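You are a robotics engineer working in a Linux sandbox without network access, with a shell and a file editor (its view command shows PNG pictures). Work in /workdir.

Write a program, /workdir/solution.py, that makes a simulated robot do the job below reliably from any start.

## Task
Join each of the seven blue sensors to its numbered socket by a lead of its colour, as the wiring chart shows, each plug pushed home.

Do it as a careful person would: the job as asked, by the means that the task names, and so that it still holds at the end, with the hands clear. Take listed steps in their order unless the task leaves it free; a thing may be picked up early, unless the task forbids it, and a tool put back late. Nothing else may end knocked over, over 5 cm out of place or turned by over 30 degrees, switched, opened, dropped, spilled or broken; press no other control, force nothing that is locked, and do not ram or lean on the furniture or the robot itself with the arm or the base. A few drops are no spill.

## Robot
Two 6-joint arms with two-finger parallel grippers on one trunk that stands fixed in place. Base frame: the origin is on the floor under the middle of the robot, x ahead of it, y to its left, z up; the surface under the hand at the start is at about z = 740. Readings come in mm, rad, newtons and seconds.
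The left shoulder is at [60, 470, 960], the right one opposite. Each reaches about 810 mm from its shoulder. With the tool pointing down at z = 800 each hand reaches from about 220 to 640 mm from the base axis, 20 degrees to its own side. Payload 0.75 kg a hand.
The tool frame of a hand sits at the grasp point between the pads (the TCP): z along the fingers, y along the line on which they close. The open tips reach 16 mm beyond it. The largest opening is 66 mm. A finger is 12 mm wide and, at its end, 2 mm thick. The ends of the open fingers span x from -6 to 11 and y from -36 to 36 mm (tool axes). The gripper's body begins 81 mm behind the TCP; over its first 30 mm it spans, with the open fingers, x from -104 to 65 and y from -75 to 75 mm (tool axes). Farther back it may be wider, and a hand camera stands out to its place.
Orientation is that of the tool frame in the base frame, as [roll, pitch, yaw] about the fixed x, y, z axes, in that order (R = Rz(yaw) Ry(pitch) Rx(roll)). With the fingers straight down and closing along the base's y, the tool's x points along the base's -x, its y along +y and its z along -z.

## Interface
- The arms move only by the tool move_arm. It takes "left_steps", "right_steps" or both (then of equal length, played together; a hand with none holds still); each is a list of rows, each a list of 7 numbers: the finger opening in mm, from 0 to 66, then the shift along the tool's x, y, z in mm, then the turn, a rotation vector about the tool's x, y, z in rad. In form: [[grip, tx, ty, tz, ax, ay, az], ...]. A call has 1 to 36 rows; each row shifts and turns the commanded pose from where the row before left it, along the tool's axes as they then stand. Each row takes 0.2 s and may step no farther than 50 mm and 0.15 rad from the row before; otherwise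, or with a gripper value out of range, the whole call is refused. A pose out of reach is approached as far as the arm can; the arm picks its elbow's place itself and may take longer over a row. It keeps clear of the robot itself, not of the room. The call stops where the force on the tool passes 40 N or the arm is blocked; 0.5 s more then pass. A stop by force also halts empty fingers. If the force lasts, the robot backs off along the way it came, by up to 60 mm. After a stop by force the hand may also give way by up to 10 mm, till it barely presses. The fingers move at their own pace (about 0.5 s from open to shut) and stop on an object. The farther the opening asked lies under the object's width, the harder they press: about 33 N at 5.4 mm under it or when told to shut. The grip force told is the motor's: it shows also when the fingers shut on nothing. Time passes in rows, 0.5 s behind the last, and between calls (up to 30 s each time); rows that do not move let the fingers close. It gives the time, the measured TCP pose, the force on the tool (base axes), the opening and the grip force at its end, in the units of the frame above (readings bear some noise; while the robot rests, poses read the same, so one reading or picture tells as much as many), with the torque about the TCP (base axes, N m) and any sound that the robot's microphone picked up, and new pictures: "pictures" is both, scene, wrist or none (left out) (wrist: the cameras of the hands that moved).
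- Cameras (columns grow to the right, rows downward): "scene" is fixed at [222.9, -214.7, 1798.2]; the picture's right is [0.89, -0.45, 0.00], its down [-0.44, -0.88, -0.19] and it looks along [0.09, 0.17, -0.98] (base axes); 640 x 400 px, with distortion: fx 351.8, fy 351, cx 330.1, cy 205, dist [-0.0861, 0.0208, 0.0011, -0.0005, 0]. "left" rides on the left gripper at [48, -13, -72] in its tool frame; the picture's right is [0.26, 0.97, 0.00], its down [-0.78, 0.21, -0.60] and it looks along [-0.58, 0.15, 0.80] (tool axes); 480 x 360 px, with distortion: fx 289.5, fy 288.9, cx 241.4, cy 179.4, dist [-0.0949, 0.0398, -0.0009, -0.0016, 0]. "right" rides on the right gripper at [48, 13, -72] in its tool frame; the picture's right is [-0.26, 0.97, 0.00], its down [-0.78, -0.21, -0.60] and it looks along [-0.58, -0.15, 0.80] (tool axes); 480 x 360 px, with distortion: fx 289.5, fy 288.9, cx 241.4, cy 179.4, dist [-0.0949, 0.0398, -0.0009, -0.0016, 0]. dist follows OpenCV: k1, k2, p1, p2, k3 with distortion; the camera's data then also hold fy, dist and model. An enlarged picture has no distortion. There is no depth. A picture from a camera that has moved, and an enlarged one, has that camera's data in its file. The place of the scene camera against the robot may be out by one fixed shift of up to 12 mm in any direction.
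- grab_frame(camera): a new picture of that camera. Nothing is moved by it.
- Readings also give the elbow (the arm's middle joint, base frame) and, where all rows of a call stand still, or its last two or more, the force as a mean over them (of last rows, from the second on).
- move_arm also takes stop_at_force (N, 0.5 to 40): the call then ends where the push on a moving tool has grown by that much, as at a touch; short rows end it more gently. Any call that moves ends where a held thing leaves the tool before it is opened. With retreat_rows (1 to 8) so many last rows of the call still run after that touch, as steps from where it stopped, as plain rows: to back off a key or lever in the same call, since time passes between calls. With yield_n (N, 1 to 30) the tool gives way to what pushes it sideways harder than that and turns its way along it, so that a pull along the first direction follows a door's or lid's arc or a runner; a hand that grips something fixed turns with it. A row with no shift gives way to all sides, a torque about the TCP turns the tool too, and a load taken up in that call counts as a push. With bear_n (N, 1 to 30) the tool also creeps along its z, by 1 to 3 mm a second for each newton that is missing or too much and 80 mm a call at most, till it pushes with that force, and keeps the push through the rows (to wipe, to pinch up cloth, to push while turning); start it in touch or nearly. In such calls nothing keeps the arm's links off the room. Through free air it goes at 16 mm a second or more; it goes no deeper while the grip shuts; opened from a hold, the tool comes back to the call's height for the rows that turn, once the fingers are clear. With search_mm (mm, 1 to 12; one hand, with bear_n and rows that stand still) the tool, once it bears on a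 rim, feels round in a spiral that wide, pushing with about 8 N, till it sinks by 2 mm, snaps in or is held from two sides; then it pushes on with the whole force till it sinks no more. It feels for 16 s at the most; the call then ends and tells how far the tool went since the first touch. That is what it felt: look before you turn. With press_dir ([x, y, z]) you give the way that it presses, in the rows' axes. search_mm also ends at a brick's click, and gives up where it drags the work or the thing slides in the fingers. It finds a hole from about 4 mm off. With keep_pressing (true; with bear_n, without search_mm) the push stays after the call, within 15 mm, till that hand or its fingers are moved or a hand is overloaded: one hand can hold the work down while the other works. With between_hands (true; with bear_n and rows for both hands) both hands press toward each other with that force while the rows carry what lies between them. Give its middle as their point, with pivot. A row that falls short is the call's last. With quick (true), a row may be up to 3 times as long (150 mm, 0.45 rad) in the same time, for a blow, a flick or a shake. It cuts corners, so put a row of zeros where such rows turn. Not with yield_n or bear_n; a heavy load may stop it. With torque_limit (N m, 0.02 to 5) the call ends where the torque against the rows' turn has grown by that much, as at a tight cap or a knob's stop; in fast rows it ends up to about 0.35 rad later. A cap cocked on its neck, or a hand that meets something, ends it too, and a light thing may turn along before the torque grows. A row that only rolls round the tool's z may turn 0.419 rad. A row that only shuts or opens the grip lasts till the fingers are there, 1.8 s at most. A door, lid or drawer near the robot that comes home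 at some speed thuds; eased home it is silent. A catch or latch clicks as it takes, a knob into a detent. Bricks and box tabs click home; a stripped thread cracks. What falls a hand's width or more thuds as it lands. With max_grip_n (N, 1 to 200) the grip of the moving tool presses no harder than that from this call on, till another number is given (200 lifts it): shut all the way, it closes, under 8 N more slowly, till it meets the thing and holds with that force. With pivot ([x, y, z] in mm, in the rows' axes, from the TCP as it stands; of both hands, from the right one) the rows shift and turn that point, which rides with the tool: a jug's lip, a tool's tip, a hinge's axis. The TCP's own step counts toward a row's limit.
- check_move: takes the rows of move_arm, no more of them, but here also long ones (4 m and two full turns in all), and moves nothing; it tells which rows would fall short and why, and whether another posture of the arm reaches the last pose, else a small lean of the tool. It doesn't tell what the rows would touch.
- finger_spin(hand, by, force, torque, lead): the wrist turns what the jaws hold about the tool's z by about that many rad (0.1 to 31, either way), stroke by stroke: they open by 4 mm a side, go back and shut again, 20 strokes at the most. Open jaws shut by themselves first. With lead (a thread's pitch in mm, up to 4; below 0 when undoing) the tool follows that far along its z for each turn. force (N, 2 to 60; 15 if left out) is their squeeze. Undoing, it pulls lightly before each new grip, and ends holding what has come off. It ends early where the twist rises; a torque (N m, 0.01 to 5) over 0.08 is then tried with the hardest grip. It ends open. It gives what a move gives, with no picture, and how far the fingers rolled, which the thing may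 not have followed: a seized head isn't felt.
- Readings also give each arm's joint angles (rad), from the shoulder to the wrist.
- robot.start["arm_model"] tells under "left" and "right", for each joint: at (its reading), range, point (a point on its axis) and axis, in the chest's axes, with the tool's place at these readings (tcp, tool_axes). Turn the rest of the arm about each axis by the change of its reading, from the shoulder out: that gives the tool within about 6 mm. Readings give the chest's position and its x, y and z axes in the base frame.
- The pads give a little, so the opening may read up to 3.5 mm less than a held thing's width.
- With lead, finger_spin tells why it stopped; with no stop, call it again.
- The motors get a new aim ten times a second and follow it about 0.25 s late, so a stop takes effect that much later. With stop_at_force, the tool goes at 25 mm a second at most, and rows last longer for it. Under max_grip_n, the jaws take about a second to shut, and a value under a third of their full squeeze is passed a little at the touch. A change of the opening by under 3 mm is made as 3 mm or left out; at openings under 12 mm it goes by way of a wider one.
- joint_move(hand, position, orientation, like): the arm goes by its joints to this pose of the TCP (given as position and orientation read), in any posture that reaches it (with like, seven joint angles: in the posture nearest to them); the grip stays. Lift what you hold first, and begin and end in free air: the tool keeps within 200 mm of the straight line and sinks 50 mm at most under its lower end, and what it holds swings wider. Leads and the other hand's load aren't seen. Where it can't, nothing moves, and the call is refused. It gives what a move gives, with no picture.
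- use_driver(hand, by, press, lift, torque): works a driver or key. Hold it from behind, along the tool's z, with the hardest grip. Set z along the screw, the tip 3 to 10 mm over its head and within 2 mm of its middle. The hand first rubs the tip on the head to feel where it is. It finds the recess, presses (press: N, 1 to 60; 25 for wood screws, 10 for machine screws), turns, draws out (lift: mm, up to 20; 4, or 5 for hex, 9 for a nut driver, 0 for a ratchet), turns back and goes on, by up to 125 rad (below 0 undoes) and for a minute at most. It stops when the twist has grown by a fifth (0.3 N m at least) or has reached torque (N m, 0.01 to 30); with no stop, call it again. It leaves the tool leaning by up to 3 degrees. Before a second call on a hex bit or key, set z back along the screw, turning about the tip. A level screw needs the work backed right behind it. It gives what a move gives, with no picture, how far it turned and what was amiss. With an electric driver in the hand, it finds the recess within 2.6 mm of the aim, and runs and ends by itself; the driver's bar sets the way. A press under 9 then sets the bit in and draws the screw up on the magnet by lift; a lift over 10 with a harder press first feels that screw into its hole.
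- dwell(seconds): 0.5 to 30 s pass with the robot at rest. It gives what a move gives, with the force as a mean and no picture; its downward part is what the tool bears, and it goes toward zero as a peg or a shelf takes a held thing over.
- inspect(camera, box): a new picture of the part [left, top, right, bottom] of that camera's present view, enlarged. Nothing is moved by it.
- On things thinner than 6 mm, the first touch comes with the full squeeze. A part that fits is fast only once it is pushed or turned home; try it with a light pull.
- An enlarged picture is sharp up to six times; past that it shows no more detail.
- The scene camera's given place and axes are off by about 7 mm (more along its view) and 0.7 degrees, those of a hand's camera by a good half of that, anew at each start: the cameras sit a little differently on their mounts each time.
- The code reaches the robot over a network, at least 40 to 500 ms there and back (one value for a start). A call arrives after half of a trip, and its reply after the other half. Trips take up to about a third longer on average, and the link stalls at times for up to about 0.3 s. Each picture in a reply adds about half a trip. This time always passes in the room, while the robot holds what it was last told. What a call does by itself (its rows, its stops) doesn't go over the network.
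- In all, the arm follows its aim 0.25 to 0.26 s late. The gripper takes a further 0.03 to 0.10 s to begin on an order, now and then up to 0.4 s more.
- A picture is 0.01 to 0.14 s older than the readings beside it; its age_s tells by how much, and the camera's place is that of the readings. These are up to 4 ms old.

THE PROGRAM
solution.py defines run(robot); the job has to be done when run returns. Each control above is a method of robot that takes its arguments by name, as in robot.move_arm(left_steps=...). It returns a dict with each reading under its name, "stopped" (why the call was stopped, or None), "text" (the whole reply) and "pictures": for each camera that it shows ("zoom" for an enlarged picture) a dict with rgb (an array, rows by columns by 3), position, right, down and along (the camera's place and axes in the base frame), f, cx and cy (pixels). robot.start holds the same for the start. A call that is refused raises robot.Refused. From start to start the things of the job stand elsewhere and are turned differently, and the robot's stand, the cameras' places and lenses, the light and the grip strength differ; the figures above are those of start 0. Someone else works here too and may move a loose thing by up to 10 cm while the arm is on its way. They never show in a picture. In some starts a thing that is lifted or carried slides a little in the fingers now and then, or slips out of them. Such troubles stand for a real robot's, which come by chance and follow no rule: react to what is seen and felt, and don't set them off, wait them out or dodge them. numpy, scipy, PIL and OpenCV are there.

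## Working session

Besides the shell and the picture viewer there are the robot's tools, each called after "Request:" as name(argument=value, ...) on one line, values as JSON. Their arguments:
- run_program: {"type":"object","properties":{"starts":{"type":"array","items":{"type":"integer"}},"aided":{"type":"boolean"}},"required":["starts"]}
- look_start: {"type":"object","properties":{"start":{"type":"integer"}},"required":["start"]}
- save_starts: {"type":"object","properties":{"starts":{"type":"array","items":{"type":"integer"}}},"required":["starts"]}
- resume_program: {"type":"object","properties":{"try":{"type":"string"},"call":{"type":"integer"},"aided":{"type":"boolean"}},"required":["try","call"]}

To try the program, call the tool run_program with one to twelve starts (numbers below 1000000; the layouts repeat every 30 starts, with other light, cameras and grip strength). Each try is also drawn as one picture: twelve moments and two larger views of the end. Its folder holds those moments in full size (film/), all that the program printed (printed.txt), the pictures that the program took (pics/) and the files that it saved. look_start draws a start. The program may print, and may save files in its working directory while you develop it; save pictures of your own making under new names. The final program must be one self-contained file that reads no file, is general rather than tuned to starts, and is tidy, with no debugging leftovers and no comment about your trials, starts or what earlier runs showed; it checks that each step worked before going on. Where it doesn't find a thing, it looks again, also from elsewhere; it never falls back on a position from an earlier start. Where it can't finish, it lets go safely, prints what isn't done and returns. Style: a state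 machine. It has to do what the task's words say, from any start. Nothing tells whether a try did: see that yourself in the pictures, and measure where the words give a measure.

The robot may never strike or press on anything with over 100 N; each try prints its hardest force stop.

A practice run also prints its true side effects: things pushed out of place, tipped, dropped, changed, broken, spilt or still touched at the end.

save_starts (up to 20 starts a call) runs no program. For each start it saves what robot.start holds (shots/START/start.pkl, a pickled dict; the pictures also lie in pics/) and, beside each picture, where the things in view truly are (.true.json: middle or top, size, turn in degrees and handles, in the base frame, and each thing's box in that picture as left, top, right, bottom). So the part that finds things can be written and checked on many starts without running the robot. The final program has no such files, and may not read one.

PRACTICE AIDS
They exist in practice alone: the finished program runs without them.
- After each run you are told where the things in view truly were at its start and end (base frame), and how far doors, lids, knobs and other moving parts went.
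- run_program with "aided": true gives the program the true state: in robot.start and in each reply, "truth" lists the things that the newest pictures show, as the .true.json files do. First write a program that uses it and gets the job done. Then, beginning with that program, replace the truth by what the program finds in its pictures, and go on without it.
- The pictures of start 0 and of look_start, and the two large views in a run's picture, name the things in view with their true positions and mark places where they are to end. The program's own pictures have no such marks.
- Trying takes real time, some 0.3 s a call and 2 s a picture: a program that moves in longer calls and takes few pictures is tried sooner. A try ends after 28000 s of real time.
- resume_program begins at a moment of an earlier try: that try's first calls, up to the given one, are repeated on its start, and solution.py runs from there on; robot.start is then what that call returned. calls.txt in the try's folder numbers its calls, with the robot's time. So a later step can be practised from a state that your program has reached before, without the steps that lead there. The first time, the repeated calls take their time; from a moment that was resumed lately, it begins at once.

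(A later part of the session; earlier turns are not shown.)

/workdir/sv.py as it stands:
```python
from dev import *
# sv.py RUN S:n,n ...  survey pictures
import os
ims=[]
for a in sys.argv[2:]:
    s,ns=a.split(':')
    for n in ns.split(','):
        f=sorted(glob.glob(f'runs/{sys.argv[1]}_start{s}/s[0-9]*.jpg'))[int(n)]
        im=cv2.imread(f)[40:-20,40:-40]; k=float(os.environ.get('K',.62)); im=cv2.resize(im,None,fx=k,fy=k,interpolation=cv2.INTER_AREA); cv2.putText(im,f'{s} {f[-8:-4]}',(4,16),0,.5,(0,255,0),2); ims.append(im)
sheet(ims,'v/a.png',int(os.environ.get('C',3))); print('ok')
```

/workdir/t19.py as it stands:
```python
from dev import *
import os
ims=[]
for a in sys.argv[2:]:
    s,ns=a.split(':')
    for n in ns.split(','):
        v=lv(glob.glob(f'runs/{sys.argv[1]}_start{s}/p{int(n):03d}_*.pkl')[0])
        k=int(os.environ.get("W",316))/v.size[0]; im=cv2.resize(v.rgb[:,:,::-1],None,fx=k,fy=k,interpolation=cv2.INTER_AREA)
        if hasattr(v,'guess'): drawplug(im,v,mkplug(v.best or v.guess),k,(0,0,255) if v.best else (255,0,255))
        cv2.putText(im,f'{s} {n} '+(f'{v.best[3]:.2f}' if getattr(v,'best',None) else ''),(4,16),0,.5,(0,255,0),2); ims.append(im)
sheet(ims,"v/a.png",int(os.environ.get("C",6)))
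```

Request:
run_program(starts=[1027,1028,1030,1084,1090,1025,1011,157,187,1064])

```text
start 1027: the program ran to its end; ended at 2005 s after 1019 calls; force stops 2, the hardest at 44 N; side effects: none; picture: runs/058_start1027/film.png
truly, at the start (base frame, mm): yellow sensor lead middle [312.0, 288.0, 745.0]; yellow plug middle [273.0, 178.0, 747.0], turned 167.0 degrees; yellow plug middle [312.0, 174.0, 748.0], turned 161.0 degrees; yellow sensor lead middle [413.0, -432.0, 744.0]; yellow plug middle [340.0, -342.0, 747.0], turned -150.0 degrees; yellow plug middle [371.0, -324.0, 747.0], turned -151.0 degrees; orange sensor lead middle [304.0, 201.0, 743.0]; orange plug middle [308.0, 85.0, 747.0], turned 10.0 degrees; orange plug middle [348.0, 94.0, 747.0], turned -167.0 degrees; black sensor lead middle [453.0, -438.0, 744.0]; black plug middle [437.0, -322.0, 748.0], turned -164.0 degrees; black plug middle [477.0, -324.0, 747.0], turned 178.0 degrees; orange sensor lead middle [526.0, 272.0, 744.0]; orange plug middle [451.0, 184.0, 747.0], turned 150.0 degrees; orange plug middle [485.0, 164.0, 747.0], turned 150.0 degrees; black sensor lead middle [553.0, 266.0, 747.0]
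truly, at the end (base frame, mm): yellow sensor lead middle [480.0, 30.0, 908.0]; yellow plug middle [535.0, -12.0, 811.0], turned -23.0 degrees; yellow plug middle [419.0, 32.0, 797.0], turned -108.0 degrees; yellow sensor lead middle [450.0, -246.0, 887.0]; yellow plug middle [419.0, -188.0, 797.0], turned -115.0 degrees; yellow plug middle [535.0, -232.0, 811.0], turned 86.0 degrees; orange sensor lead middle [463.0, -190.0, 910.0]; orange plug middle [535.0, -144.0, 811.0], turned -23.0 degrees; orange plug middle [419.0, -232.0, 797.0], turned -114.0 degrees; black sensor lead middle [503.0, -18.0, 891.0]; black plug middle [535.0, -101.0, 811.0], turned 85.0 degrees; black plug middle [419.0, -12.0, 797.0], turned 60.0 degrees; orange sensor lead middle [515.0, -104.0, 870.0]; orange plug middle [535.0, -56.0, 811.0], turned -94.0 degrees; orange plug middle [420.0, -143.0, 797.0], turned -48.0 degrees; black sensor lead middle [463.0, -154.0, 908.0]
pick_up: the plug isn't where it lay
pick_up: the plug isn't where it lay
pick_up: the arm was stopped (stopped in row 4 (left hand): the held thing left the tool; the commanded pose is now the measured one)
plug_sensor: the arm was stopped (stopped in row 15 (right hand): the force on the tool passed its limit at 40 N (the readings are from after the stop); the commanded pose is now the measured one)
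hang_lead: the arm was stopped (stopped in row 4 (right hand): the force on the tool passed its limit at 44 N (the readings are from after the stop); the commanded pose is now the measured one)
plug_sensor: the arm was stopped (stopped in row 12 (right hand): the arm was blocked; the commanded pose is now the measured one)
take_hanging: the hanging plug isn't seen at rest
take_hanging: the hanging plug isn't seen at rest
done [0, 1, 2, 3, 4, 5, 6] t2005#1019 2418

start 1028: the program ran to its end; ended at 1407 s after 817 calls; force stops 0; side effects: none; picture: runs/058_start1028/film.png
truly, at the start (base frame, mm): yellow sensor lead middle [319.0, 356.0, 743.0]; yellow plug middle [304.0, 241.0, 747.0], turned 1.0 degrees; yellow plug middle [344.0, 242.0, 747.0], turned -177.0 degrees; yellow sensor lead middle [360.0, -368.0, 743.0]; yellow plug middle [305.0, -265.0, 747.0], turned -163.0 degrees; yellow plug middle [343.0, -253.0, 747.0], turned 19.0 degrees; orange sensor lead middle [389.0, 342.0, 743.0]; orange plug middle [382.0, 226.0, 747.0], turned 5.0 degrees; orange plug middle [422.0, 231.0, 747.0], turned -173.0 degrees; black sensor lead middle [378.0, -231.0, 743.0]; black plug middle [290.0, -155.0, 747.0], turned -141.0 degrees; black plug middle [321.0, -130.0, 747.0], turned 40.0 degrees; orange sensor lead middle [475.0, 351.0, 743.0]; orange plug middle [455.0, 237.0, 747.0], turned -1.0 degrees; orange plug middle [495.0, 237.0, 747.0], turned -179.0 degrees; black sensor lead middle [562.0, 363.0, 743.0]
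truly, at the end (base frame, mm): yellow sensor lead middle [491.0, 149.0, 868.0]; yellow plug middle [419.0, 131.0, 797.0], turned 81.0 degrees; yellow plug middle [535.0, 88.0, 811.0], turned -83.0 degrees; yellow sensor lead middle [457.0, -138.0, 897.0]; yellow plug middle [419.0, -88.0, 797.0], turned -88.0 degrees; yellow plug middle [535.0, -132.0, 811.0], turned 85.0 degrees; orange sensor lead middle [508.0, -39.0, 886.0]; orange plug middle [535.0, 44.0, 811.0], turned -79.0 degrees; orange plug middle [420.0, -44.0, 797.0], turned -69.0 degrees; black sensor lead middle [500.0, -12.0, 898.0]; black plug middle [535.0, -88.0, 811.0], turned 86.0 degrees; black plug middle [420.0, 0.0, 797.0], turned 71.0 degrees; orange sensor lead middle [489.0, -110.0, 906.0]; orange plug middle [419.0, -132.0, 797.0], turned 77.0 degrees; orange plug middle [535.0, -44.0, 811.0], turned 133.0 degrees; black sensor lead middle [480.0, 44.0, 910.0]
pick_up: the right arm can't reach there
pick_up: the right arm can't reach there
done [4, 5, 6, 3, 2, 1, 0] t1407#817 1629

start 1030: the program ran to its end; ended at 2131 s after 969 calls; force stops 0; side effects: none; picture: runs/058_start1030/film.png
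truly, at the start (base frame, mm): yellow sensor lead middle [276.0, 285.0, 743.0]; yellow plug middle [252.0, 172.0, 747.0], turned -3.0 degrees; yellow plug middle [292.0, 170.0, 747.0], turned 179.0 degrees; yellow sensor lead middle [319.0, -396.0, 743.0]; yellow plug middle [257.0, -297.0, 747.0], turned -160.0 degrees; yellow plug middle [294.0, -283.0, 747.0], turned 23.0 degrees; orange sensor lead middle [344.0, 238.0, 743.0]; orange plug middle [332.0, 123.0, 747.0], turned 3.0 degrees; orange plug middle [372.0, 126.0, 747.0], turned -175.0 degrees; black sensor lead middle [340.0, -477.0, 745.0]; black plug middle [375.0, -367.0, 747.0], turned 154.0 degrees; black plug middle [415.0, -385.0, 747.0], turned 150.0 degrees; orange sensor lead middle [429.0, 243.0, 743.0]; orange plug middle [407.0, 129.0, 747.0], turned -2.0 degrees; orange plug middle [447.0, 129.0, 747.0], turned -180.0 degrees; black sensor lead middle [588.0, 235.0, 743.0]
truly, at the end (base frame, mm): yellow sensor lead middle [427.0, -33.0, 893.0]; yellow plug middle [485.0, -12.0, 811.0], turned -96.0 degrees; yellow plug middle [370.0, 33.0, 797.0], turned -69.0 degrees; yellow sensor lead middle [434.0, -28.0, 908.0]; yellow plug middle [485.0, 32.0, 811.0], turned 20.0 degrees; yellow plug middle [369.0, -56.0, 797.0], turned 119.0 degrees; orange sensor lead middle [417.0, -182.0, 911.0]; orange plug middle [369.0, -232.0, 797.0], turned 81.0 degrees; orange plug middle [485.0, -144.0, 811.0], turned 135.0 degrees; black sensor lead middle [399.0, -180.0, 851.0]; black plug middle [485.0, -188.0, 811.0], turned -78.0 degrees; black plug middle [369.0, -100.0, 797.0], turned 104.0 degrees; orange sensor lead middle [431.0, -110.0, 910.0]; orange plug middle [369.0, -144.0, 797.0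], turned 79.0 degrees; orange plug middle [485.0, -56.0, 811.0], turned 133.0 degrees; black sensor lead middle [435.0, -37.0, 905.0]
pick_up: the plug isn't where it lay
pick_up: the plug isn't where it lay
pick_up: the plug isn't where it lay
take_hanging: the hanging plug isn't seen at rest
take_hanging: the hanging plug isn't seen at rest
pick_up: the plug isn't where it lay
done [2, 3, 4, 1, 0, 5, 6] t2131#969 2453

start 1084: the program ran to its end; ended at 1472 s after 777 calls; force stops 0; side effects: none; picture: runs/058_start1084/film.png
truly, at the start (base frame, mm): yellow sensor lead middle [332.0, 199.0, 745.0]; yellow plug middle [311.0, 88.0, 747.0], turned -3.0 degrees; yellow plug middle [351.0, 86.0, 747.0], turned 177.0 degrees; yellow sensor lead middle [243.0, -283.0, 741.0]; yellow plug middle [282.0, -173.0, 747.0], turned -30.0 degrees; yellow plug middle [316.0, -194.0, 747.0], turned -31.0 degrees; orange sensor lead middle [300.0, 277.0, 743.0]; orange plug middle [313.0, 162.0, 747.0], turned 12.0 degrees; orange plug middle [352.0, 173.0, 747.0], turned 15.0 degrees; black sensor lead middle [387.0, -450.0, 743.0]; black plug middle [361.0, -337.0, 747.0], turned -178.0 degrees; black plug middle [401.0, -335.0, 747.0], turned 4.0 degrees; orange sensor lead middle [460.0, 327.0, 743.0]; orange plug middle [449.0, 212.0, 747.0], turned 4.0 degrees; orange plug middle [489.0, 215.0, 747.0], turned -175.0 degrees; black sensor lead middle [561.0, 323.0, 743.0]
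truly, at the end (base frame, mm): yellow sensor lead middle [485.0, 14.0, 906.0]; yellow plug middle [420.0, -6.0, 797.0], turned 110.0 degrees; yellow plug middle [535.0, 82.0, 811.0], turned -72.0 degrees; yellow sensor lead middle [498.0, -111.0, 881.0]; yellow plug middle [419.0, -138.0, 797.0], turned -135.0 degrees; yellow plug middle [535.0, -183.0, 811.0], turned 103.0 degrees; orange sensor lead middle [476.0, -144.0, 911.0]; orange plug middle [535.0, -94.0, 811.0], turned -19.0 degrees; orange plug middle [419.0, -182.0, 797.0], turned -131.0 degrees; black sensor lead middle [502.0, -51.0, 888.0]; black plug middle [535.0, -138.0, 811.0], turned 86.0 degrees; black plug middle [420.0, -50.0, 797.0], turned 74.0 degrees; orange sensor lead middle [481.0, -57.0, 911.0]; orange plug middle [419.0, -94.0, 797.0], turned 76.0 degrees; orange plug middle [535.0, -6.0, 811.0], turned 135.0 degrees; black sensor lead middle [489.0, 14.0, 906.0]
done [1, 0, 2, 3, 4, 5, 6] t1472#777 1764

start 1090: the program ran to its end; ended at 1383 s after 755 calls; force stops 0; side effects: none; picture: runs/058_start1090/film.png
truly, at the start (base frame, mm): yellow sensor lead middle [276.0, 285.0, 743.0]; yellow plug middle [252.0, 171.0, 747.0], turned -3.0 degrees; yellow plug middle [293.0, 170.0, 747.0], turned 179.0 degrees; yellow sensor lead middle [319.0, -397.0, 743.0]; yellow plug middle [257.0, -297.0, 747.0], turned -160.0 degrees; yellow plug middle [294.0, -283.0, 747.0], turned 23.0 degrees; orange sensor lead middle [344.0, 238.0, 743.0]; orange plug middle [332.0, 122.0, 747.0], turned 3.0 degrees; orange plug middle [372.0, 125.0, 747.0], turned -175.0 degrees; black sensor lead middle [340.0, -477.0, 745.0]; black plug middle [375.0, -368.0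, 747.0], turned 154.0 degrees; black plug middle [415.0, -385.0, 747.0], turned 150.0 degrees; orange sensor lead middle [429.0, 243.0, 743.0]; orange plug middle [407.0, 129.0, 747.0], turned -2.0 degrees; orange plug middle [447.0, 129.0, 747.0], turned 180.0 degrees; black sensor lead middle [588.0, 234.0, 743.0]
truly, at the end (base frame, mm): yellow sensor lead middle [410.0, 19.0, 838.0]; yellow plug middle [370.0, -56.0, 797.0], turned 103.0 degrees; yellow plug middle [485.0, 32.0, 811.0], turned -73.0 degrees; yellow sensor lead middle [402.0, -244.0, 890.0]; yellow plug middle [369.0, -188.0, 797.0], turned -116.0 degrees; yellow plug middle [485.0, -232.0, 811.0], turned 86.0 degrees; orange sensor lead middle [427.0, -111.0, 910.0]; orange plug middle [369.0, -144.0, 797.0], turned 91.0 degrees; orange plug middle [485.0, -56.0, 811.0], turned 131.0 degrees; black sensor lead middle [456.0, -103.0, 885.0]; black plug middle [485.0, -189.0, 811.0], turned 71.0 degrees; black plug middle [369.0, -100.0, 797.0], turned 52.0 degrees; orange sensor lead middle [430.0, -195.0, 911.0]; orange plug middle [369.0, -232.0, 797.0], turned 81.0 degrees; orange plug middle [485.0, -144.0, 811.0], turned 134.0 degrees; black sensor lead middle [438.0, -34.0, 905.0]
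done [0, 1, 2, 3, 4, 5, 6] t1383#755 1584

start 1025: the program ran to its end; ended at 2195 s after 1177 calls; force stops 6, the hardest at 50 N; side effects: none; picture: runs/058_start1025/film.png
truly, at the start (base frame, mm): yellow sensor lead middle [268.0, 257.0, 743.0]; yellow plug middle [252.0, 142.0, 747.0], turned -9.0 degrees; yellow plug middle [292.0, 143.0, 747.0], turned -165.0 degrees; yellow sensor lead middle [319.0, -331.0, 745.0]; yellow plug middle [257.0, -232.0, 747.0], turned -161.0 degrees; yellow plug middle [295.0, -219.0, 747.0], turned 19.0 degrees; orange sensor lead middle [288.0, 154.0, 747.0]; orange plug middle [233.0, 62.0, 747.0], turned 18.0 degrees; orange plug middle [271.0, 75.0, 747.0], turned -161.0 degrees; black sensor lead middle [345.0, -428.0, 743.0]; black plug middle [322.0, -314.0, 747.0], turned -179.0 degrees; black plug middle [362.0, -312.0, 747.0], turned 4.0 degrees; orange sensor lead middle [441.0, 249.0, 743.0]; orange plug middle [407.0, 138.0, 747.0], turned -8.0 degrees; orange plug middle [447.0, 133.0, 747.0], turned 174.0 degrees; black sensor lead middle [538.0, 224.0, 743.0]
truly, at the end (base frame, mm): yellow sensor lead middle [401.0, -8.0, 832.0]; yellow plug middle [485.0, -12.0, 811.0], turned 102.0 degrees; yellow plug middle [370.0, 32.0, 797.0], turned 104.0 degrees; yellow sensor lead middle [424.0, -174.0, 859.0]; yellow plug middle [485.0, -233.0, 811.0], turned -21.0 degrees; yellow plug middle [369.0, -188.0, 797.0], turned 74.0 degrees; orange sensor lead middle [453.0, -101.0, 885.0]; orange plug middle [369.0, -144.0, 797.0], turned 49.0 degrees; orange plug middle [485.0, -56.0, 811.0], turned 105.0 degrees; black sensor lead middle [455.0, -21.0, 895.0]; black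 plug middle [485.0, -100.0, 811.0], turned 85.0 degrees; black plug middle [370.0, -12.0, 797.0], turned 75.0 degrees; orange sensor lead middle [405.0, -149.0, 890.0]; orange plug middle [369.0, -232.0, 797.0], turned 76.0 degrees; orange plug middle [485.0, -144.0, 811.0], turned 159.0 degrees; black sensor lead middle [437.0, -123.0, 906.0]
pick_up: the arm was stopped (stopped in row 2 (right hand): the force on the tool passed its limit at 50 N (the readings are from after the stop); the commanded pose is now the measured one)
plug_sensor: the arm was stopped (stopped in row 6 (right hand): the force on the tool passed its limit at 47 N (the readings are from after the stop); the commanded pose is now the measured one)
plug_sensor: the right hand doesn't hold the lead
pick_up: the arm was stopped (stopped in row 2 (left hand): the force on the tool passed its limit at 49 N (the readings are from after the stop); the commanded pose is now the measured one)
pick_up: the arm was stopped (stopped in row 16 (left hand): the force on the tool passed its limit at 40 N (the readings are from after the stop); the commanded pose is now the measured one)
pick_up: the arm was stopped (stopped in row 1 (left hand): the force on the tool passed its limit at 44 N (the readings are from after the stop); the commanded pose is now the measured one)
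pick_up: the arm was stopped (stopped in row 15 (left hand): the force on the tool passed its limit at 42 N (the readings are from after the stop); the commanded pose is now the measured one)
pick_up: the plug isn't where it lay
pick_up: the plug isn't where it lay
done [0, 1, 2, 3, 4, 5, 6] t2195#1177 2608

start 1011: the program ran to its end; ended at 1531 s after 760 calls; force stops 0; side effects: none; picture: runs/058_start1011/film.png
truly, at the start (base frame, mm): yellow sensor lead middle [272.0, 403.0, 744.0]; yellow plug middle [213.0, 306.0, 747.0], turned -18.0 degrees; yellow plug middle [259.0, 284.0, 748.0], turned 35.0 degrees; yellow sensor lead middle [321.0, -313.0, 743.0]; yellow plug middle [275.0, -207.0, 747.0], turned -167.0 degrees; yellow plug middle [313.0, -197.0, 747.0], turned 15.0 degrees; orange sensor lead middle [280.0, 276.0, 745.0]; orange plug middle [231.0, 176.0, 747.0], turned 16.0 degrees; orange plug middle [268.0, 192.0, 747.0], turned -156.0 degrees; black sensor lead middle [395.0, -312.0, 743.0]; black plug middle [391.0, -195.0, 747.0], turned 172.0 degrees; black plug middle [431.0, -201.0, 747.0], turned -7.0 degrees; orange sensor lead middle [323.0, 375.0, 745.0]; orange plug middle [361.0, 271.0, 747.0], turned 33.0 degrees; orange plug middle [402.0, 284.0, 747.0], turned 35.0 degrees; black sensor lead middle [426.0, 382.0, 743.0]
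truly, at the end (base frame, mm): yellow sensor lead middle [421.0, 132.0, 908.0]; yellow plug middle [369.0, 94.0, 797.0], turned 93.0 degrees; yellow plug middle [485.0, 182.0, 811.0], turned -79.0 degrees; yellow sensor lead middle [403.0, -106.0, 864.0]; yellow plug middle [369.0, -38.0, 797.0], turned -107.0 degrees; yellow plug middle [485.0, -82.0, 811.0], turned 75.0 degrees; orange sensor lead middle [401.0, 59.0, 862.0]; orange plug middle [369.0, 6.0, 797.0], turned -14.0 degrees; orange plug middle [485.0, 94.0, 811.0], turned -100.0 degrees; black sensor lead middle [428.0, 82.0, 905.0]; black plug middle [485.0, 50.0, 811.0], turned 50.0 degrees; black plug middle [369.0, 138.0, 797.0], turned 100.0 degrees; orange sensor lead middle [432.0, -48.0, 910.0]; orange plug middle [369.0, -82.0, 797.0], turned 80.0 degrees; orange plug middle [485.0, 6.0, 811.0], turned 133.0 degrees; black sensor lead middle [438.0, 26.0, 904.0]
done [3, 2, 1, 0, 4, 5, 6] t1531#760 1781

start 157: the program ran to its end; ended at 1556 s after 809 calls; force stops 0; side effects: none; picture: runs/058_start157/film.png
truly, at the start (base frame, mm): yellow sensor lead middle [312.0, 288.0, 745.0]; yellow plug middle [273.0, 178.0, 747.0], turned 167.0 degrees; yellow plug middle [312.0, 174.0, 748.0], turned 161.0 degrees; yellow sensor lead middle [413.0, -432.0, 744.0]; yellow plug middle [340.0, -342.0, 747.0], turned -150.0 degrees; yellow plug middle [371.0, -324.0, 747.0], turned -151.0 degrees; orange sensor lead middle [304.0, 201.0, 743.0]; orange plug middle [308.0, 85.0, 747.0], turned 10.0 degrees; orange plug middle [348.0, 94.0, 747.0], turned -167.0 degrees; black sensor lead middle [453.0, -438.0, 744.0]; black plug middle [437.0, -322.0, 748.0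], turned -164.0 degrees; black plug middle [477.0, -324.0, 747.0], turned 178.0 degrees; orange sensor lead middle [526.0, 272.0, 744.0]; orange plug middle [451.0, 184.0, 747.0], turned 150.0 degrees; orange plug middle [485.0, 164.0, 747.0], turned 150.0 degrees; black sensor lead middle [553.0, 266.0, 747.0]
truly, at the end (base frame, mm): yellow sensor lead middle [508.0, -54.0, 881.0]; yellow plug middle [535.0, 32.0, 811.0], turned -68.0 degrees; yellow plug middle [420.0, -56.0, 797.0], turned -76.0 degrees; yellow sensor lead middle [457.0, -247.0, 875.0]; yellow plug middle [419.0, -188.0, 797.0], turned 119.0 degrees; yellow plug middle [534.0, -233.0, 811.0], turned -105.0 degrees; orange sensor lead middle [471.0, -181.0, 909.0]; orange plug middle [535.0, -144.0, 811.0], turned -44.0 degrees; orange plug middle [419.0, -232.0, 797.0], turned -102.0 degrees; black sensor lead middle [455.0, -103.0, 844.0]; black plug middle [420.0, -13.0, 797.0], turned -102.0 degrees; black plug middle [535.0, -100.0, 811.0], turned 76.0 degrees; orange sensor lead middle [499.0, -107.0, 862.0]; orange plug middle [535.0, -56.0, 811.0], turned -140.0 degrees; orange plug middle [419.0, -144.0, 797.0], turned -15.0 degrees; black sensor lead middle [462.0, -154.0, 908.0]
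done [2, 1, 3, 0, 4, 5, 6] t1556#809 1715

start 187: the program ran to its end; ended at 1495 s after 854 calls; force stops 0; side effects: none; picture: runs/058_start187/film.png
truly, at the start (base frame, mm): yellow sensor lead middle [312.0, 288.0, 745.0]; yellow plug middle [273.0, 178.0, 747.0], turned 167.0 degrees; yellow plug middle [312.0, 174.0, 748.0], turned 161.0 degrees; yellow sensor lead middle [413.0, -432.0, 744.0]; yellow plug middle [340.0, -342.0, 747.0], turned -150.0 degrees; yellow plug middle [371.0, -324.0, 747.0], turned -151.0 degrees; orange sensor lead middle [304.0, 201.0, 743.0]; orange plug middle [308.0, 85.0, 747.0], turned 10.0 degrees; orange plug middle [348.0, 94.0, 747.0], turned -167.0 degrees; black sensor lead middle [453.0, -438.0, 744.0]; black plug middle [437.0, -322.0, 748.0], turned -164.0 degrees; black plug middle [477.0, -324.0, 747.0], turned 178.0 degrees; orange sensor lead middle [526.0, 272.0, 744.0]; orange plug middle [451.0, 184.0, 747.0], turned 150.0 degrees; orange plug middle [485.0, 164.0, 747.0], turned 150.0 degrees; black sensor lead middle [553.0, 266.0, 747.0]
truly, at the end (base frame, mm): yellow sensor lead middle [467.0, -10.0, 896.0]; yellow plug middle [535.0, -12.0, 811.0], turned -21.0 degrees; yellow plug middle [421.0, 32.0, 797.0], turned -125.0 degrees; yellow sensor lead middle [495.0, -165.0, 884.0]; yellow plug middle [419.0, -188.0, 797.0], turned 166.0 degrees; yellow plug middle [535.0, -232.0, 811.0], turned -85.0 degrees; orange sensor lead middle [477.0, -222.0, 829.0]; orange plug middle [535.0, -144.0, 811.0], turned 76.0 degrees; orange plug middle [419.0, -232.0, 797.0], turned 48.0 degrees; black sensor lead middle [449.0, -157.0, 882.0]; black plug middle [420.0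, -100.0, 797.0], turned -106.0 degrees; black plug middle [535.0, -188.0, 811.0], turned 73.0 degrees; orange sensor lead middle [480.0, -99.0, 911.0]; orange plug middle [419.0, -144.0, 797.0], turned 91.0 degrees; orange plug middle [535.0, -56.0, 811.0], turned 118.0 degrees; black sensor lead middle [483.0, -50.0, 909.0]
pick_up: the plug isn't where it lay
done [0, 1, 2, 3, 4, 5, 6] t1494#854 1823

start 1064: the program ran to its end; ended at 1484 s after 806 calls; force stops 0; side effects: none; picture: runs/058_start1064/film.png
truly, at the start (base frame, mm): yellow sensor lead middle [297.0, 299.0, 749.0]; yellow plug middle [271.0, 188.0, 747.0], turned 176.0 degrees; yellow plug middle [311.0, 185.0, 747.0], turned 175.0 degrees; yellow sensor lead middle [289.0, -327.0, 745.0]; yellow plug middle [288.0, -215.0, 748.0], turned -35.0 degrees; yellow plug middle [333.0, -223.0, 747.0], turned 154.0 degrees; orange sensor lead middle [314.0, 368.0, 743.0]; orange plug middle [328.0, 253.0, 747.0], turned -157.0 degrees; orange plug middle [367.0, 264.0, 747.0], turned -162.0 degrees; black sensor lead middle [408.0, -281.0, 743.0]; black plug middle [421.0, -166.0, 747.0], turned 167.0 degrees; black plug middle [459.0, -176.0, 747.0], turned -17.0 degrees; orange sensor lead middle [432.0, 381.0, 743.0]; orange plug middle [410.0, 268.0, 747.0], turned -2.0 degrees; orange plug middle [450.0, 267.0, 747.0], turned -180.0 degrees; black sensor lead middle [534.0, 416.0, 743.0]
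truly, at the end (base frame, mm): yellow sensor lead middle [457.0, 152.0, 902.0]; yellow plug middle [420.0, 94.0, 797.0], turned 124.0 degrees; yellow plug middle [535.0, 182.0, 811.0], turned -71.0 degrees; yellow sensor lead middle [468.0, -57.0, 911.0]; yellow plug middle [535.0, -82.0, 811.0], turned -103.0 degrees; yellow plug middle [419.0, -38.0, 797.0], turned 124.0 degrees; orange sensor lead middle [498.0, 15.0, 896.0]; orange plug middle [420.0, 6.0, 797.0], turned 108.0 degrees; orange plug middle [535.0, 94.0, 811.0], turned -85.0 degrees; black sensor lead middle [507.0, 53.0, 877.0]; black plug middle [535.0, -38.0, 811.0], turned 83.0 degrees; black plug middle [420.0, 50.0, 796.0], turned 74.0 degrees; orange sensor lead middle [482.0, -49.0, 910.0]; orange plug middle [419.0, -82.0, 797.0], turned 79.0 degrees; orange plug middle [535.0, 6.0, 811.0], turned 133.0 degrees; black sensor lead middle [458.0, 43.0, 871.0]
done [3, 2, 1, 0, 4, 5, 6] t1484#806 1721
```

```bash
cd /workdir; ./sm2 058; for s in 1025; do echo "#### $s"; grep -E "^(==|SETBACK|CHOSE|survey|leads|NOTE|down|   p[0-9]+$)" runs/058_start$s/log.txt | awk '/^SETBACK/{print; getline; print; next} /^   p/{next} {print}' | grep -vE "^== (hand_over|plug_socket|take_hanging)" | cut -c1-190 | head -120; done
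```

```text
058/1011: s3(c26) 16,19, s2(c22) 16,19, s1 19,19, s0 16,20, s4 19,2p16, s5 19,19, s6 19,16,
058/1025: s0(c8) 19,16, s1(c9) 
   !pick_up#143 the arm was stopped   s1(c9) 
   !plug_sensor#204 the arm was stopped  RR
   !plug_sensor#258 the right hand doesn't hold the lead LAY  s1(c56) 
   !pick_up#366 the arm was stopped   s1(c48) 
   !pick_up#389 the arm was stopped   s1(c58) 
   !pick_up#404 the arm was stopped   s1(c49) 
   !pick_up#427 the arm was stopped   s1(c33) {t867#466 move_arm None ['heard: thud']} 4p19,16, s2(c27) 16,19, s3 19,19, s4(c13) 
   !pick_up#791 the plug isn't where it lay   s4(c15) 
   !pick_up#806 the plug isn't where it lay   s4 16,2p19, s5 16,16, s6 19,19,
058/1027: s0(c9) 19,16, s1(c17) 19,{t393#216 move_arm None ['heard: thud']} 20, s2(c5) 
   !pick_up#247 the plug isn't where it lay   s2(c8) 
   !pick_up#262 the plug isn't where it lay   s2(c6) 
   !pick_up#277 the arm was stopped   s2(c9) 
   !plug_sensor#357 the arm was stopped  
   !hang_lead#364 the arm was stopped  
   !plug_sensor#397 the arm was stopped  19,19, s3(c4) 19,16, s4(c6) 19,19, s5(c8) 
   !take_hanging#732 the hanging plug isn't seen at rest  
   !take_hanging#749 the hanging plug isn't seen at rest  LAY  s5(c8) 19,16, s6 19,2p19,
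058/1028: s4 16,2p16, s5(c20) 19,19, s6(c19) 16,16, s3(c23) 19,19, s2(c10) 19,19, s1(c4) 19,19, s0(c5) 
   !pick_up#679 the right arm can't reach there   s0(c10) 
   !pick_up#700 the right arm can't reach there   s0(c14) 16,16,
058/1030: s2 19,2p16, s3 16,19, s4 16,20, s1 16,19, s0(c9) 3p16,20, s5(c31) 
   !pick_up#600 the plug isn't where it lay   s5(c35) 
   !pick_up#614 the plug isn't where it lay   s5(c11) 16,2p16, s6(c16) 
   !pick_up#757 the plug isn't where it lay   s6 
   !take_hanging#813 the hanging plug isn't seen at rest  
   !take_hanging#828 the hanging plug isn't seen at rest  LAY  s6(c13) 
   !pick_up#860 the plug isn't where it lay   s6(c18) 19,16,
058/1064: s3(c6) 19,19, s2(c15) 16,16, s1 16,19, s0 16,16, s4(c6) 20,16, s5(c4) 3p16,16, s6(c5) 2p16,16,
058/1084: s1 19,19, s0(c4) 19,19, s2 19,16, s3 19,19, s4 19,19, s5 19,16, s6 20,2p16,
058/1090: s0 19,16, s1 19,19, s2 19,3p16, s3 19,16, s4 16,19, s5 2p19,19, s6 19,2p19,
058/157: s2(c9) 20,2p16, s1(c6) 19,19, s3(c6) 20,19, s0(c15) 19,19, s4 19,16, s5(c7) 19,19, s6 19,19,
058/187: s0(c9) 19,19, s1(c18) 20,19, s2(c6) 19,2p16, s3 16,16, s4 
   !pick_up#507 the plug isn't where it lay   s4(c6) 19,19, s5 19,19, s6 19,16,
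#### 1025
== find_panel t0#0
== calibrate t9#6
== read_chart t66#32
== choose_lead t66#39
leads y1<o15 y2 b1<y21<b1 y2<b3<b1 o2<y3 o2 b2<b1<y21
survey 8.0 s001 y0.84 y0.81 o0.81 b0.79 y0.78 o0.76 b0.73 y0.73 b0.62 y0.61 o0.51 o0.42 b0.38
CHOSE 0 right 8.0 0.0  right 31.0 yellow [497.6 -340.9 747.2] [55.0 0.00 0.00]
== pick_up t66#46
down [-1.06 -0.02 0.10]
== hang_lead t100#59
== plug_sensor t135#73
== choose_lead t227#134
leads o2 b2<b1<y21 o2<y3 b1<b1<y21 y2<b1<b3 y1<o15
survey 8.9 s021 y0.84 y0.82 o0.81 b0.79 o0.74 b0.73 b0.63 y0.60 y0.45 b0.38 y0.38 o0.37 y0.36 o0.35
CHOSE 1 right 8.9 0.9 E right 31.0 yellow [292.4 -210.9 747.2] [55.0 0.00 0.00]
== pick_up t235#143
NOTE t268#155 move_arm stopped in row 2 (right hand): the force on the tool passed its limit at 50 N (the readings are from after the stop); the commanded pose is now the measured one ['stop
SETBACK the arm was stopped (stopped in row 2 (right hand): the force on the tool passed its limit at 50 N (the readings are from after the stop); the commanded pose is now the measured one)
   p024
== recover t268#157
== choose_lead t273#159
leads y1<o15 y2<b1<b3 o2<y3 b2<y21<b1 o2 b1<y21<b1
survey 8.8 s025 y0.84 y0.82 o0.81 b0.79 o0.74 b0.73 b0.63 y0.61 y0.45 b0.39 y0.38 o0.38 y0.36 o0.35
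CHOSE 1 right 8.8 0.8 E right 31.0 yellow [254.4 -223.5 747.2] [55.0 0.00 0.00]
== pick_up t281#168
down [-0.05 -1.6 -1.6]
== draw_out t321#183
== hang_lead t327#185
== plug_sensor t369#204
NOTE t398#220 move_arm stopped in row 6 (right hand): the force on the tool passed its limit at 47 N (the readings are from after the stop); the commanded pose is now the measured one ['stop
SETBACK the arm was stopped (stopped in row 6 (right hand): the force on the tool passed its limit at 47 N (the readings are from after the stop); the commanded pose is now the measured one)
   p041
== recover t398#223
== hang_lead t402#225
== plug_sensor t469#258
SETBACK the right hand doesn't hold the lead | l [355.0 126.0 974.0] 2.6 r [493.0 -27.0 823.0] 0.0
   p071
== recover t570#344
== lay_down t575#347
== choose_lead t600#355
leads y1 o2<y15<y9<y15<y15 y1<o3<y3<y3<y3 b2<b1 y2<o9<y3<y3<y3 y1<o15<y3<y3<y3 y1<o9<y3<y3<y3 b2<b1
survey 56.0 s072 y0.90 y0.83 o0.82 b0.82 b0.81 o0.72 y0.67 b0.63 y0.60 y0.48 y0.45 b0.41 b0.41 y0.41 y0.40 y0.39 y0.37 o0.37
CHOSE 1 right 56.0 4.0 E left 66.0 yellow [289.1 -15.4 747.2] [80.0 0.00 0.00]
== pick_up t613#366
NOTE t651#376 move_arm stopped in row 2 (left hand): the force on the tool passed its limit at 49 N (the readings are from after the stop); the commanded pose is now the measured one ['stopp
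SETBACK the arm was stopped (stopped in row 2 (left hand): the force on the tool passed its limit at 49 N (the readings are from after the stop); the commanded pose is now the measured one) 
   p075
== recover t651#378
== choose_lead t656#380
leads b2<b1 y1 y1<y3<o9<y3<y3 y1<y3<o3<y3<y3 o2<y9<y15<y9<y9 y2<y3<y3<o9<y3 y1<y3<y3<o9<y3 b2<b1
survey 48.5 s076 y0.90 y0.82 o0.82 b0.82 b0.81 o0.72 y0.67 b0.62 y0.60 y0.49 y0.44 b0.42 b0.41 y0.41 y0.41 y0.38 o0.37 y0.37
CHOSE 1 right 48.5 8.5 E left 66.0 yellow [290.7 -16.7 747.2] [80.0 0.00 0.00]
== pick_up t662#389
NOTE t693#391 move_arm stopped in row 16 (left hand): the force on the tool passed its limit at 40 N (the readings are from after the stop); the commanded pose is now the measured one ['stop
SETBACK the arm was stopped (stopped in row 16 (left hand): the force on the tool passed its limit at 40 N (the readings are from after the stop); the commanded pose is now the measured one)
   p078
== recover t693#393
== choose_lead t697#395
leads y1 b2<b1 y1<y3<y3<o9<y3 y2<y3<y3<o9<y3 b2<b1 y1<y3<y3<o3<y3 o2<y15<y9<y15<y9 y1<y3<y3<y3<o15
survey 58.4 s079 y0.90 b0.83 y0.82 o0.82 b0.81 o0.73 y0.66 b0.63 y0.60 y0.49 y0.45 b0.41 b0.41 y0.41 y0.40 y0.39 y0.37 o0.36
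CHOSE 1 right 58.4 9.4 E left 31.0 yellow [290.7 -16.7 747.2] [55.0 30.0 0.00]
== pick_up t704#404
NOTE t742#414 move_arm stopped in row 1 (left hand): the force on the tool passed its limit at 44 N (the readings are from after the stop); the commanded pose is now the measured one ['stopp
SETBACK the arm was stopped (stopped in row 1 (left hand): the force on the tool passed its limit at 44 N (the readings are from after the stop); the commanded pose is now the measured one) 
   p082
== recover t742#416
== choose_lead t746#418
leads y1<y3<y3<o15 y2<y3<y3<o9 y1<y3<y3<o3 b2<b1 b2<b1 y1 o2<y9<y15<y15
survey 49.4 s083 y0.90 y0.83 o0.82 b0.82 b0.81 o0.72 y0.67 b0.62 y0.60 y0.49 y0.45 b0.42 b0.41 y0.40 y0.40 y0.39 o0.36 y0.35
CHOSE 1 right 49.4 15.4 E left 66.0 yellow [290.7 -16.7 747.2] [80.0 0.00 0.00]
== pick_up t754#427
NOTE t786#429 move_arm stopped in row 15 (left hand): the force on the tool passed its limit at 42 N (the readings are from after the stop); the commanded pose is now the measured one ['stop
SETBACK the arm was stopped (stopped in row 15 (left hand): the force on the tool passed its limit at 42 N (the readings are from after the stop); the commanded pose is now the measured one)
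   p085
== recover t786#431
== choose_lead t790#433
leads y1<y3<y3<o15<y3 y1 y1<y3<y3<o9<y3 b2<b1 y2<y3<y3<o9<y3 o2<y9<y15<y9<y15 b2<b1 y1<y3<y3<y3<o3
survey 65.3 s086 y0.90 y0.83 b0.82 o0.82 b0.81 o0.73 y0.67 b0.62 y0.60 y0.49 y0.45 b0.42 b0.41 y0.41 y0.41 y0.39 o0.37 y0.36
leads y1<o1<y3<y3<o1 o1<y9<y9<y3<o1 y1<y3<o1<y3<o1 y2<y3<o1<y3<o3 o1<y9<o1<y9<y9
survey 33.4 s087 o0.90 o0.90 y0.85 y0.77 y0.70 y0.67 b0.34
CHOSE 1 right 33.4 1.4 E left 31.0 yellow [300.0 107.4 747.2] [55.0 0.00 0.00]
== pick_up t825#446
down [2.2 4.3 -1.5]
== draw_out t852#463
== hang_lead t860#465
NOTE t867#466 move_arm None ['heard: thud']
== hang_lead t897#485
== plug_sensor t936#505
== choose_lead t1026#565
leads y2<o1<y1<o1 b2<b1 o1<y5<y1<y5<y1 y2<o1<y1<o1<y1 b2<b1 y2<y1<o1<y1<o1<y1 o1<y5<y1<y5<y1 y2<o1<y1<y1<o1
survey 27.2 s115 y0.96 b0.83 b0.81 y0.80 o0.79 o0.75 b0.62 y0.56 y0.55 y0.50 y0.47 y0.47 y0.47 y0.46 y0.45 o0.45 y0.43 y0.42 b0.42 b0.41 y0.40 y0.37 y0.35 y0.35
CHOSE 2 right 27.2 1.2 E left 66.0 orange [341.7 140.5 747.2] [80.0 -15.0 0.00]
== pick_up t1034#574
down [0.73 1.8 -2.2]
== draw_out t1076#594
== hang_lead t1080#596
== plug_sensor t1135#621
== choose_lead t1228#681
leads b2<b1 y2<y1 b2<b1 y2<y1
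survey 1.0 s139 y0.92 b0.83 b0.81 b0.63 y0.56 y0.51 y0.50 y0.49 y0.46 o0.46 y0.45 b0.41 b0.41 y0.40 y0.39 y0.38 y0.37 y0.36 y0.36 y0.35
CHOSE 3 right 1.0 0.0 E right 31.0 black [319.9 -305.7 747.2] [55.0 0.00 0.00]
== pick_up t1238#690
down [2.5 -0.31 1.03]
== draw_out t1279#704
== hang_lead t1283#706
== plug_sensor t1320#722
== choose_lead t1409#782
leads y1<y1<y1<y1 o2 y1<y1<y1<y1 y2<y1<y1<y1 y1<y1<y1<y1
survey 13.2 s158 y0.92 b0.65 y0.63 b0.63 y0.62 y0.60 o0.58 y0.56 o0.54 b0.49 b0.48 o0.46 b0.45 b0.45 b0.43 y0.42 y0.39 b0.38 y0.38 o0.38 y0.38 y0.37 y0.35
CHOSE 4 right 13.2 13.2  left 66.0 orange [709.4 387.8 747.2] [70.0 15.0 0.00]
== pick_up t1417#791
SETBACK the plug isn't where it lay | l [659.0 345.0 793.0] 43.5 r [-130.0 -253.0 1086.0] 28.2
   p161
== recover t1438#796
== choose_lead t1442#797
leads y1<y1<y1 o2 y1<y1<y1 y2<y1<y1
survey 15.1 s162 y0.91 y0.66 b0.65 b0.63 y0.62 y0.59 o0.57 o0.55 y0.55 b0.49 b0.47 o0.47 y0.46 y0.45 b0.44 y0.44 b0.43 y0.42 o0.37 y0.35 y0.34
CHOSE 4 right 15.1 12.1  left 31.0 orange [566.9 20.0 747.2] [55.0 -15.0 0.00]
== pick_up t1448#806
SETBACK the plug isn't where it lay | l [553.0 58.0 792.0] 43.5 r [-130.0 -253.0 1084.0] 28.2
```

```bash
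cd /workdir && K=.6 C=3 python3 sv.py 058 1025:0,1,3,8,10,11; awk '/== pick_up t235/,/== recover t268/' runs/058_start1025/log.txt | cut -c1-200; awk '/== pick_up t613/,/== recover t651/' runs/058_start1025/log.txt | cut -c1-330 | grep -v NOTE;  grep SETBACK runs/058_start1025/log.txt | sed 's/.*|//'
```

```text
ok
== pick_up t235#143
   cand 1.0 0.89 0.89 [2.3 6.1 -2.4] [0.32 -0.95 -0.02]
   p022
NOTE t268#155 move_arm stopped in row 2 (right hand): the force on the tool passed its limit at 50 N (the readings are from after the stop); the commanded pose is now the measured one ['stopped in row
SETBACK the arm was stopped (stopped in row 2 (right hand): the force on the tool passed its limit at 50 N (the readings are from after the stop); the commanded pose is now the measured one) | l [-134
   p024
== recover t268#157
== pick_up t613#366
   cand 1.0 0.62 0.58 [2.7 8.3 -2.2] [0.61 0.79 -0.00]
   p073
SETBACK the arm was stopped (stopped in row 2 (left hand): the force on the tool passed its limit at 49 N (the readings are from after the stop); the commanded pose is now the measured one) | l [329.0 36.0 787.0] 20.7 r [-129.0 -253.0 1085.0] 28.1
   p075
== recover t651#378
 l [-134.0 237.0 1086.0] 28.6 r [306.0 -242.0 769.0] 28.7
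 l [354.0 126.0 973.0] 2.6 r [492.0 -18.0 837.0] 13.3
 l [355.0 126.0 974.0] 2.6 r [493.0 -27.0 823.0] 0.0
 l [329.0 36.0 787.0] 20.7 r [-129.0 -253.0 1085.0] 28.1
 l [332.0 57.0 796.0] 43.0 r [-129.0 -253.0 1085.0] 28.1
 l [308.0 21.0 771.0] 37.6 r [-130.0 -253.0 1085.0] 28.1
 l [336.0 56.0 796.0] 42.0 r [-130.0 -253.0 1085.0] 28.1
 l [659.0 345.0 793.0] 43.5 r [-130.0 -253.0 1086.0] 28.2
 l [553.0 58.0 792.0] 43.5 r [-130.0 -253.0 1084.0] 28.2
```

View /workdir/v/a.png

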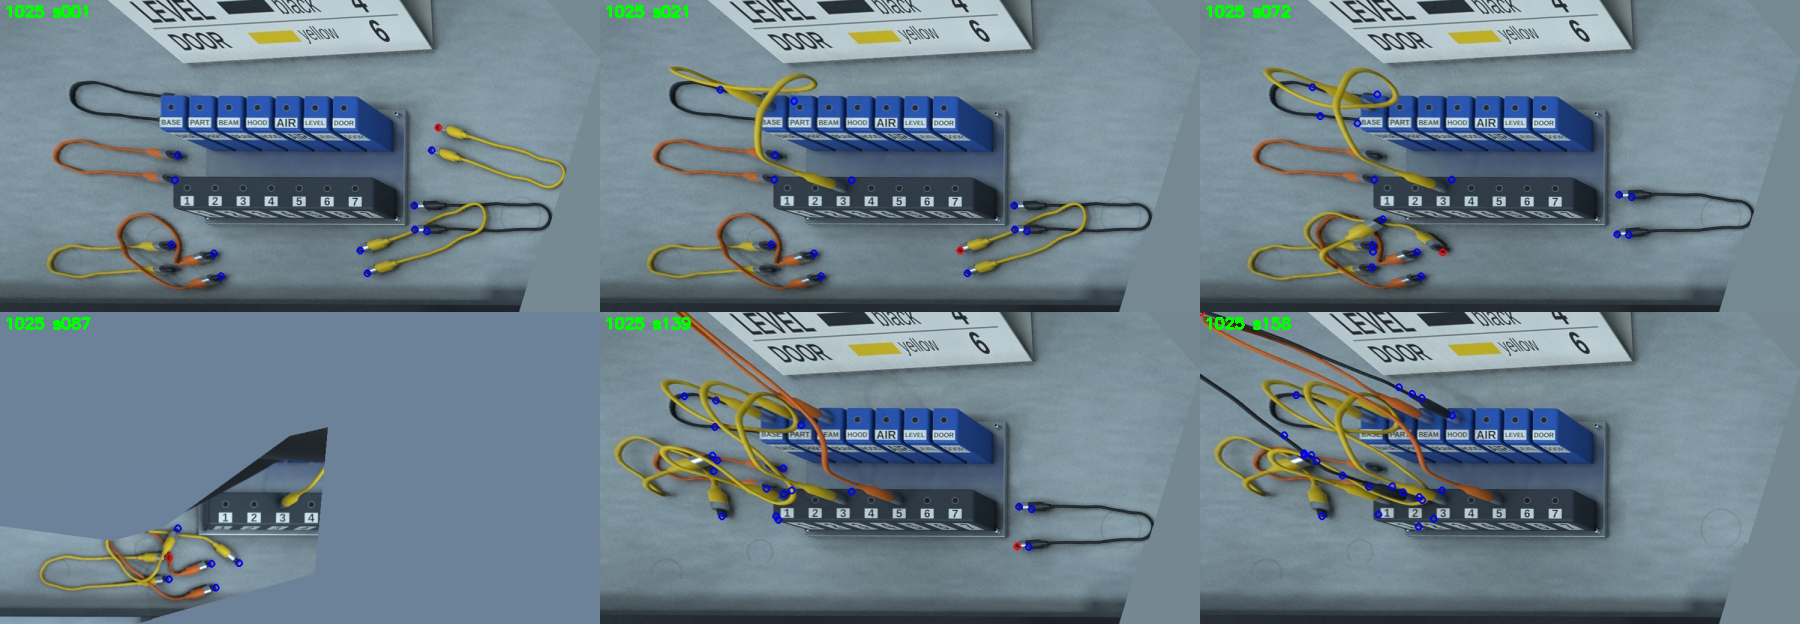

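```bash
cd /workdir && W=460 C=4 python3 t19.py 058 1025:23,24,74,75,78,82,39,40,41,69,70,71; awk '/== plug_sensor t369/,/== recover t398/' runs/058_start1025/log.txt | cut -c1-200; awk '/== plug_sensor t469/,/== recover t570/' runs/058_start1025/log.txt | grep -vE "cand|^   p[0-9]|sight" | cut -c1-120
```

```text
== plug_sensor t369#204
   cand 1.0 0.93 0.86 [-0.06 0.12 0.32] [0.01 0.01 1.00]
   p035
held right 13.3 [29.7 0.29 27.9] [-0.83 0.00 -0.56] 0.86
  sweep 130
sight right 30 [0.25 -0.49 0.14 0.10 0.07 0.01]
   p036
sight right 38 [0.27 -0.28 0.18 0.00 0.09 0.03]
   p037
   cand 1.0 0.84 0.68 [-0.08 -0.97 1.44] [0.08 0.65 0.75]
   p038
held right 13.3 [34.3 0.57 5.6] [-0.99 -0.01 0.10] 0.68
  peck 8 [0.00 0.00 0.00] [-0.21 0.73 -0.42]
    push 5 2.7 [2.8 20.4] [4.6 37.4] 
NOTE t398#220 move_arm stopped in row 6 (right hand): the force on the tool passed its limit at 47 N (the readings are from after the stop); the commanded pose is now the measured one ['stopped in row
SETBACK the arm was stopped (stopped in row 6 (right hand): the force on the tool passed its limit at 47 N (the readings are from after the stop); the commanded pose is now the measured one) | l [354.
   p041
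== recover t398#223
== plug_sensor t469#258
held right 13.3 [29.8 0.78 22.5] [-0.84 -0.02 -0.54] 0.86
  sweep 130
held right 13.3 [29.8 0.78 22.5] [-0.84 -0.02 -0.54] 0.61
  peck 8 [0.00 0.00 0.00] [-0.47 -1.6 -4.9]
    push 5 5.0 [1.03 -0.26] [1.9 0.83] 
    push 10 6.4 [0.11 1.7] [0.17 0.32] 
    push 14 7.1 [-0.30 1.9] [-0.38 0.33] 
    push 17 7.9 [-1.02 2.1] [-0.44 0.05] 
    push 20 18.0 [-3.7 -0.09] [0.30 0.91] 
    push 23 21.2 [-4.1 1.39] [0.57 0.45] 
shut right 13.3 [17.2 -2.5 17.9] [-0.83 0.01 -0.56]
    push 5 8.0 [1.43 0.31] [0.17 -0.34] 
    push 10 8.4 [1.46 1.14] [0.09 0.05] 
    push 14 8.5 [1.6 1.05] [-0.13 -0.16] 
    push 17 8.5 [1.36 0.98] [-0.38 -0.14] 
    push 20 8.4 [1.18 0.93] [-0.57 0.19] 
    push 23 8.5 [1.16 0.63] [-0.51 0.15] 
shut right 13.1 [28.0 -0.13 21.4] [-0.84 -0.00 -0.55]
    push -8 0.8 [3.6 3.5] [0.08 -0.52] 
held right 13.1 [28.0 -0.13 21.4] [-0.84 -0.00 -0.55] 0
held right 13.1 [28.0 -0.13 21.4] [-0.84 -0.00 -0.55] 0
  sweep 70
held right 12.9 [28.0 -0.13 21.4] [-0.84 -0.00 -0.55] 0.35
held right 12.9 [28.0 -0.13 21.4] [-0.84 -0.00 -0.55] 0.51
  peck 8 [0.00 0.00 0.00] [-0.46 -0.02 -5.0]
    push 5 7.3 [0.37 0.45] [1.15 1.05] 
    push 10 9.4 [-0.01 1.5] [0.17 0.48] 
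    push 14 10.6 [-0.47 1.5] [0.01 0.02] 
    push 17 11.6 [-0.56 1.49] [0.08 -0.00] 
    push 20 11.5 [-0.76 1.12] [-0.04 -0.07] 
    push 23 11.5 [-0.57 1.11] [0.21 -0.05] 
SETBACK the right hand doesn't hold the lead | l [355.0 126.0 974.0] 2.6 r [493.0 -27.0 823.0] 0.0
== recover t570#344
```

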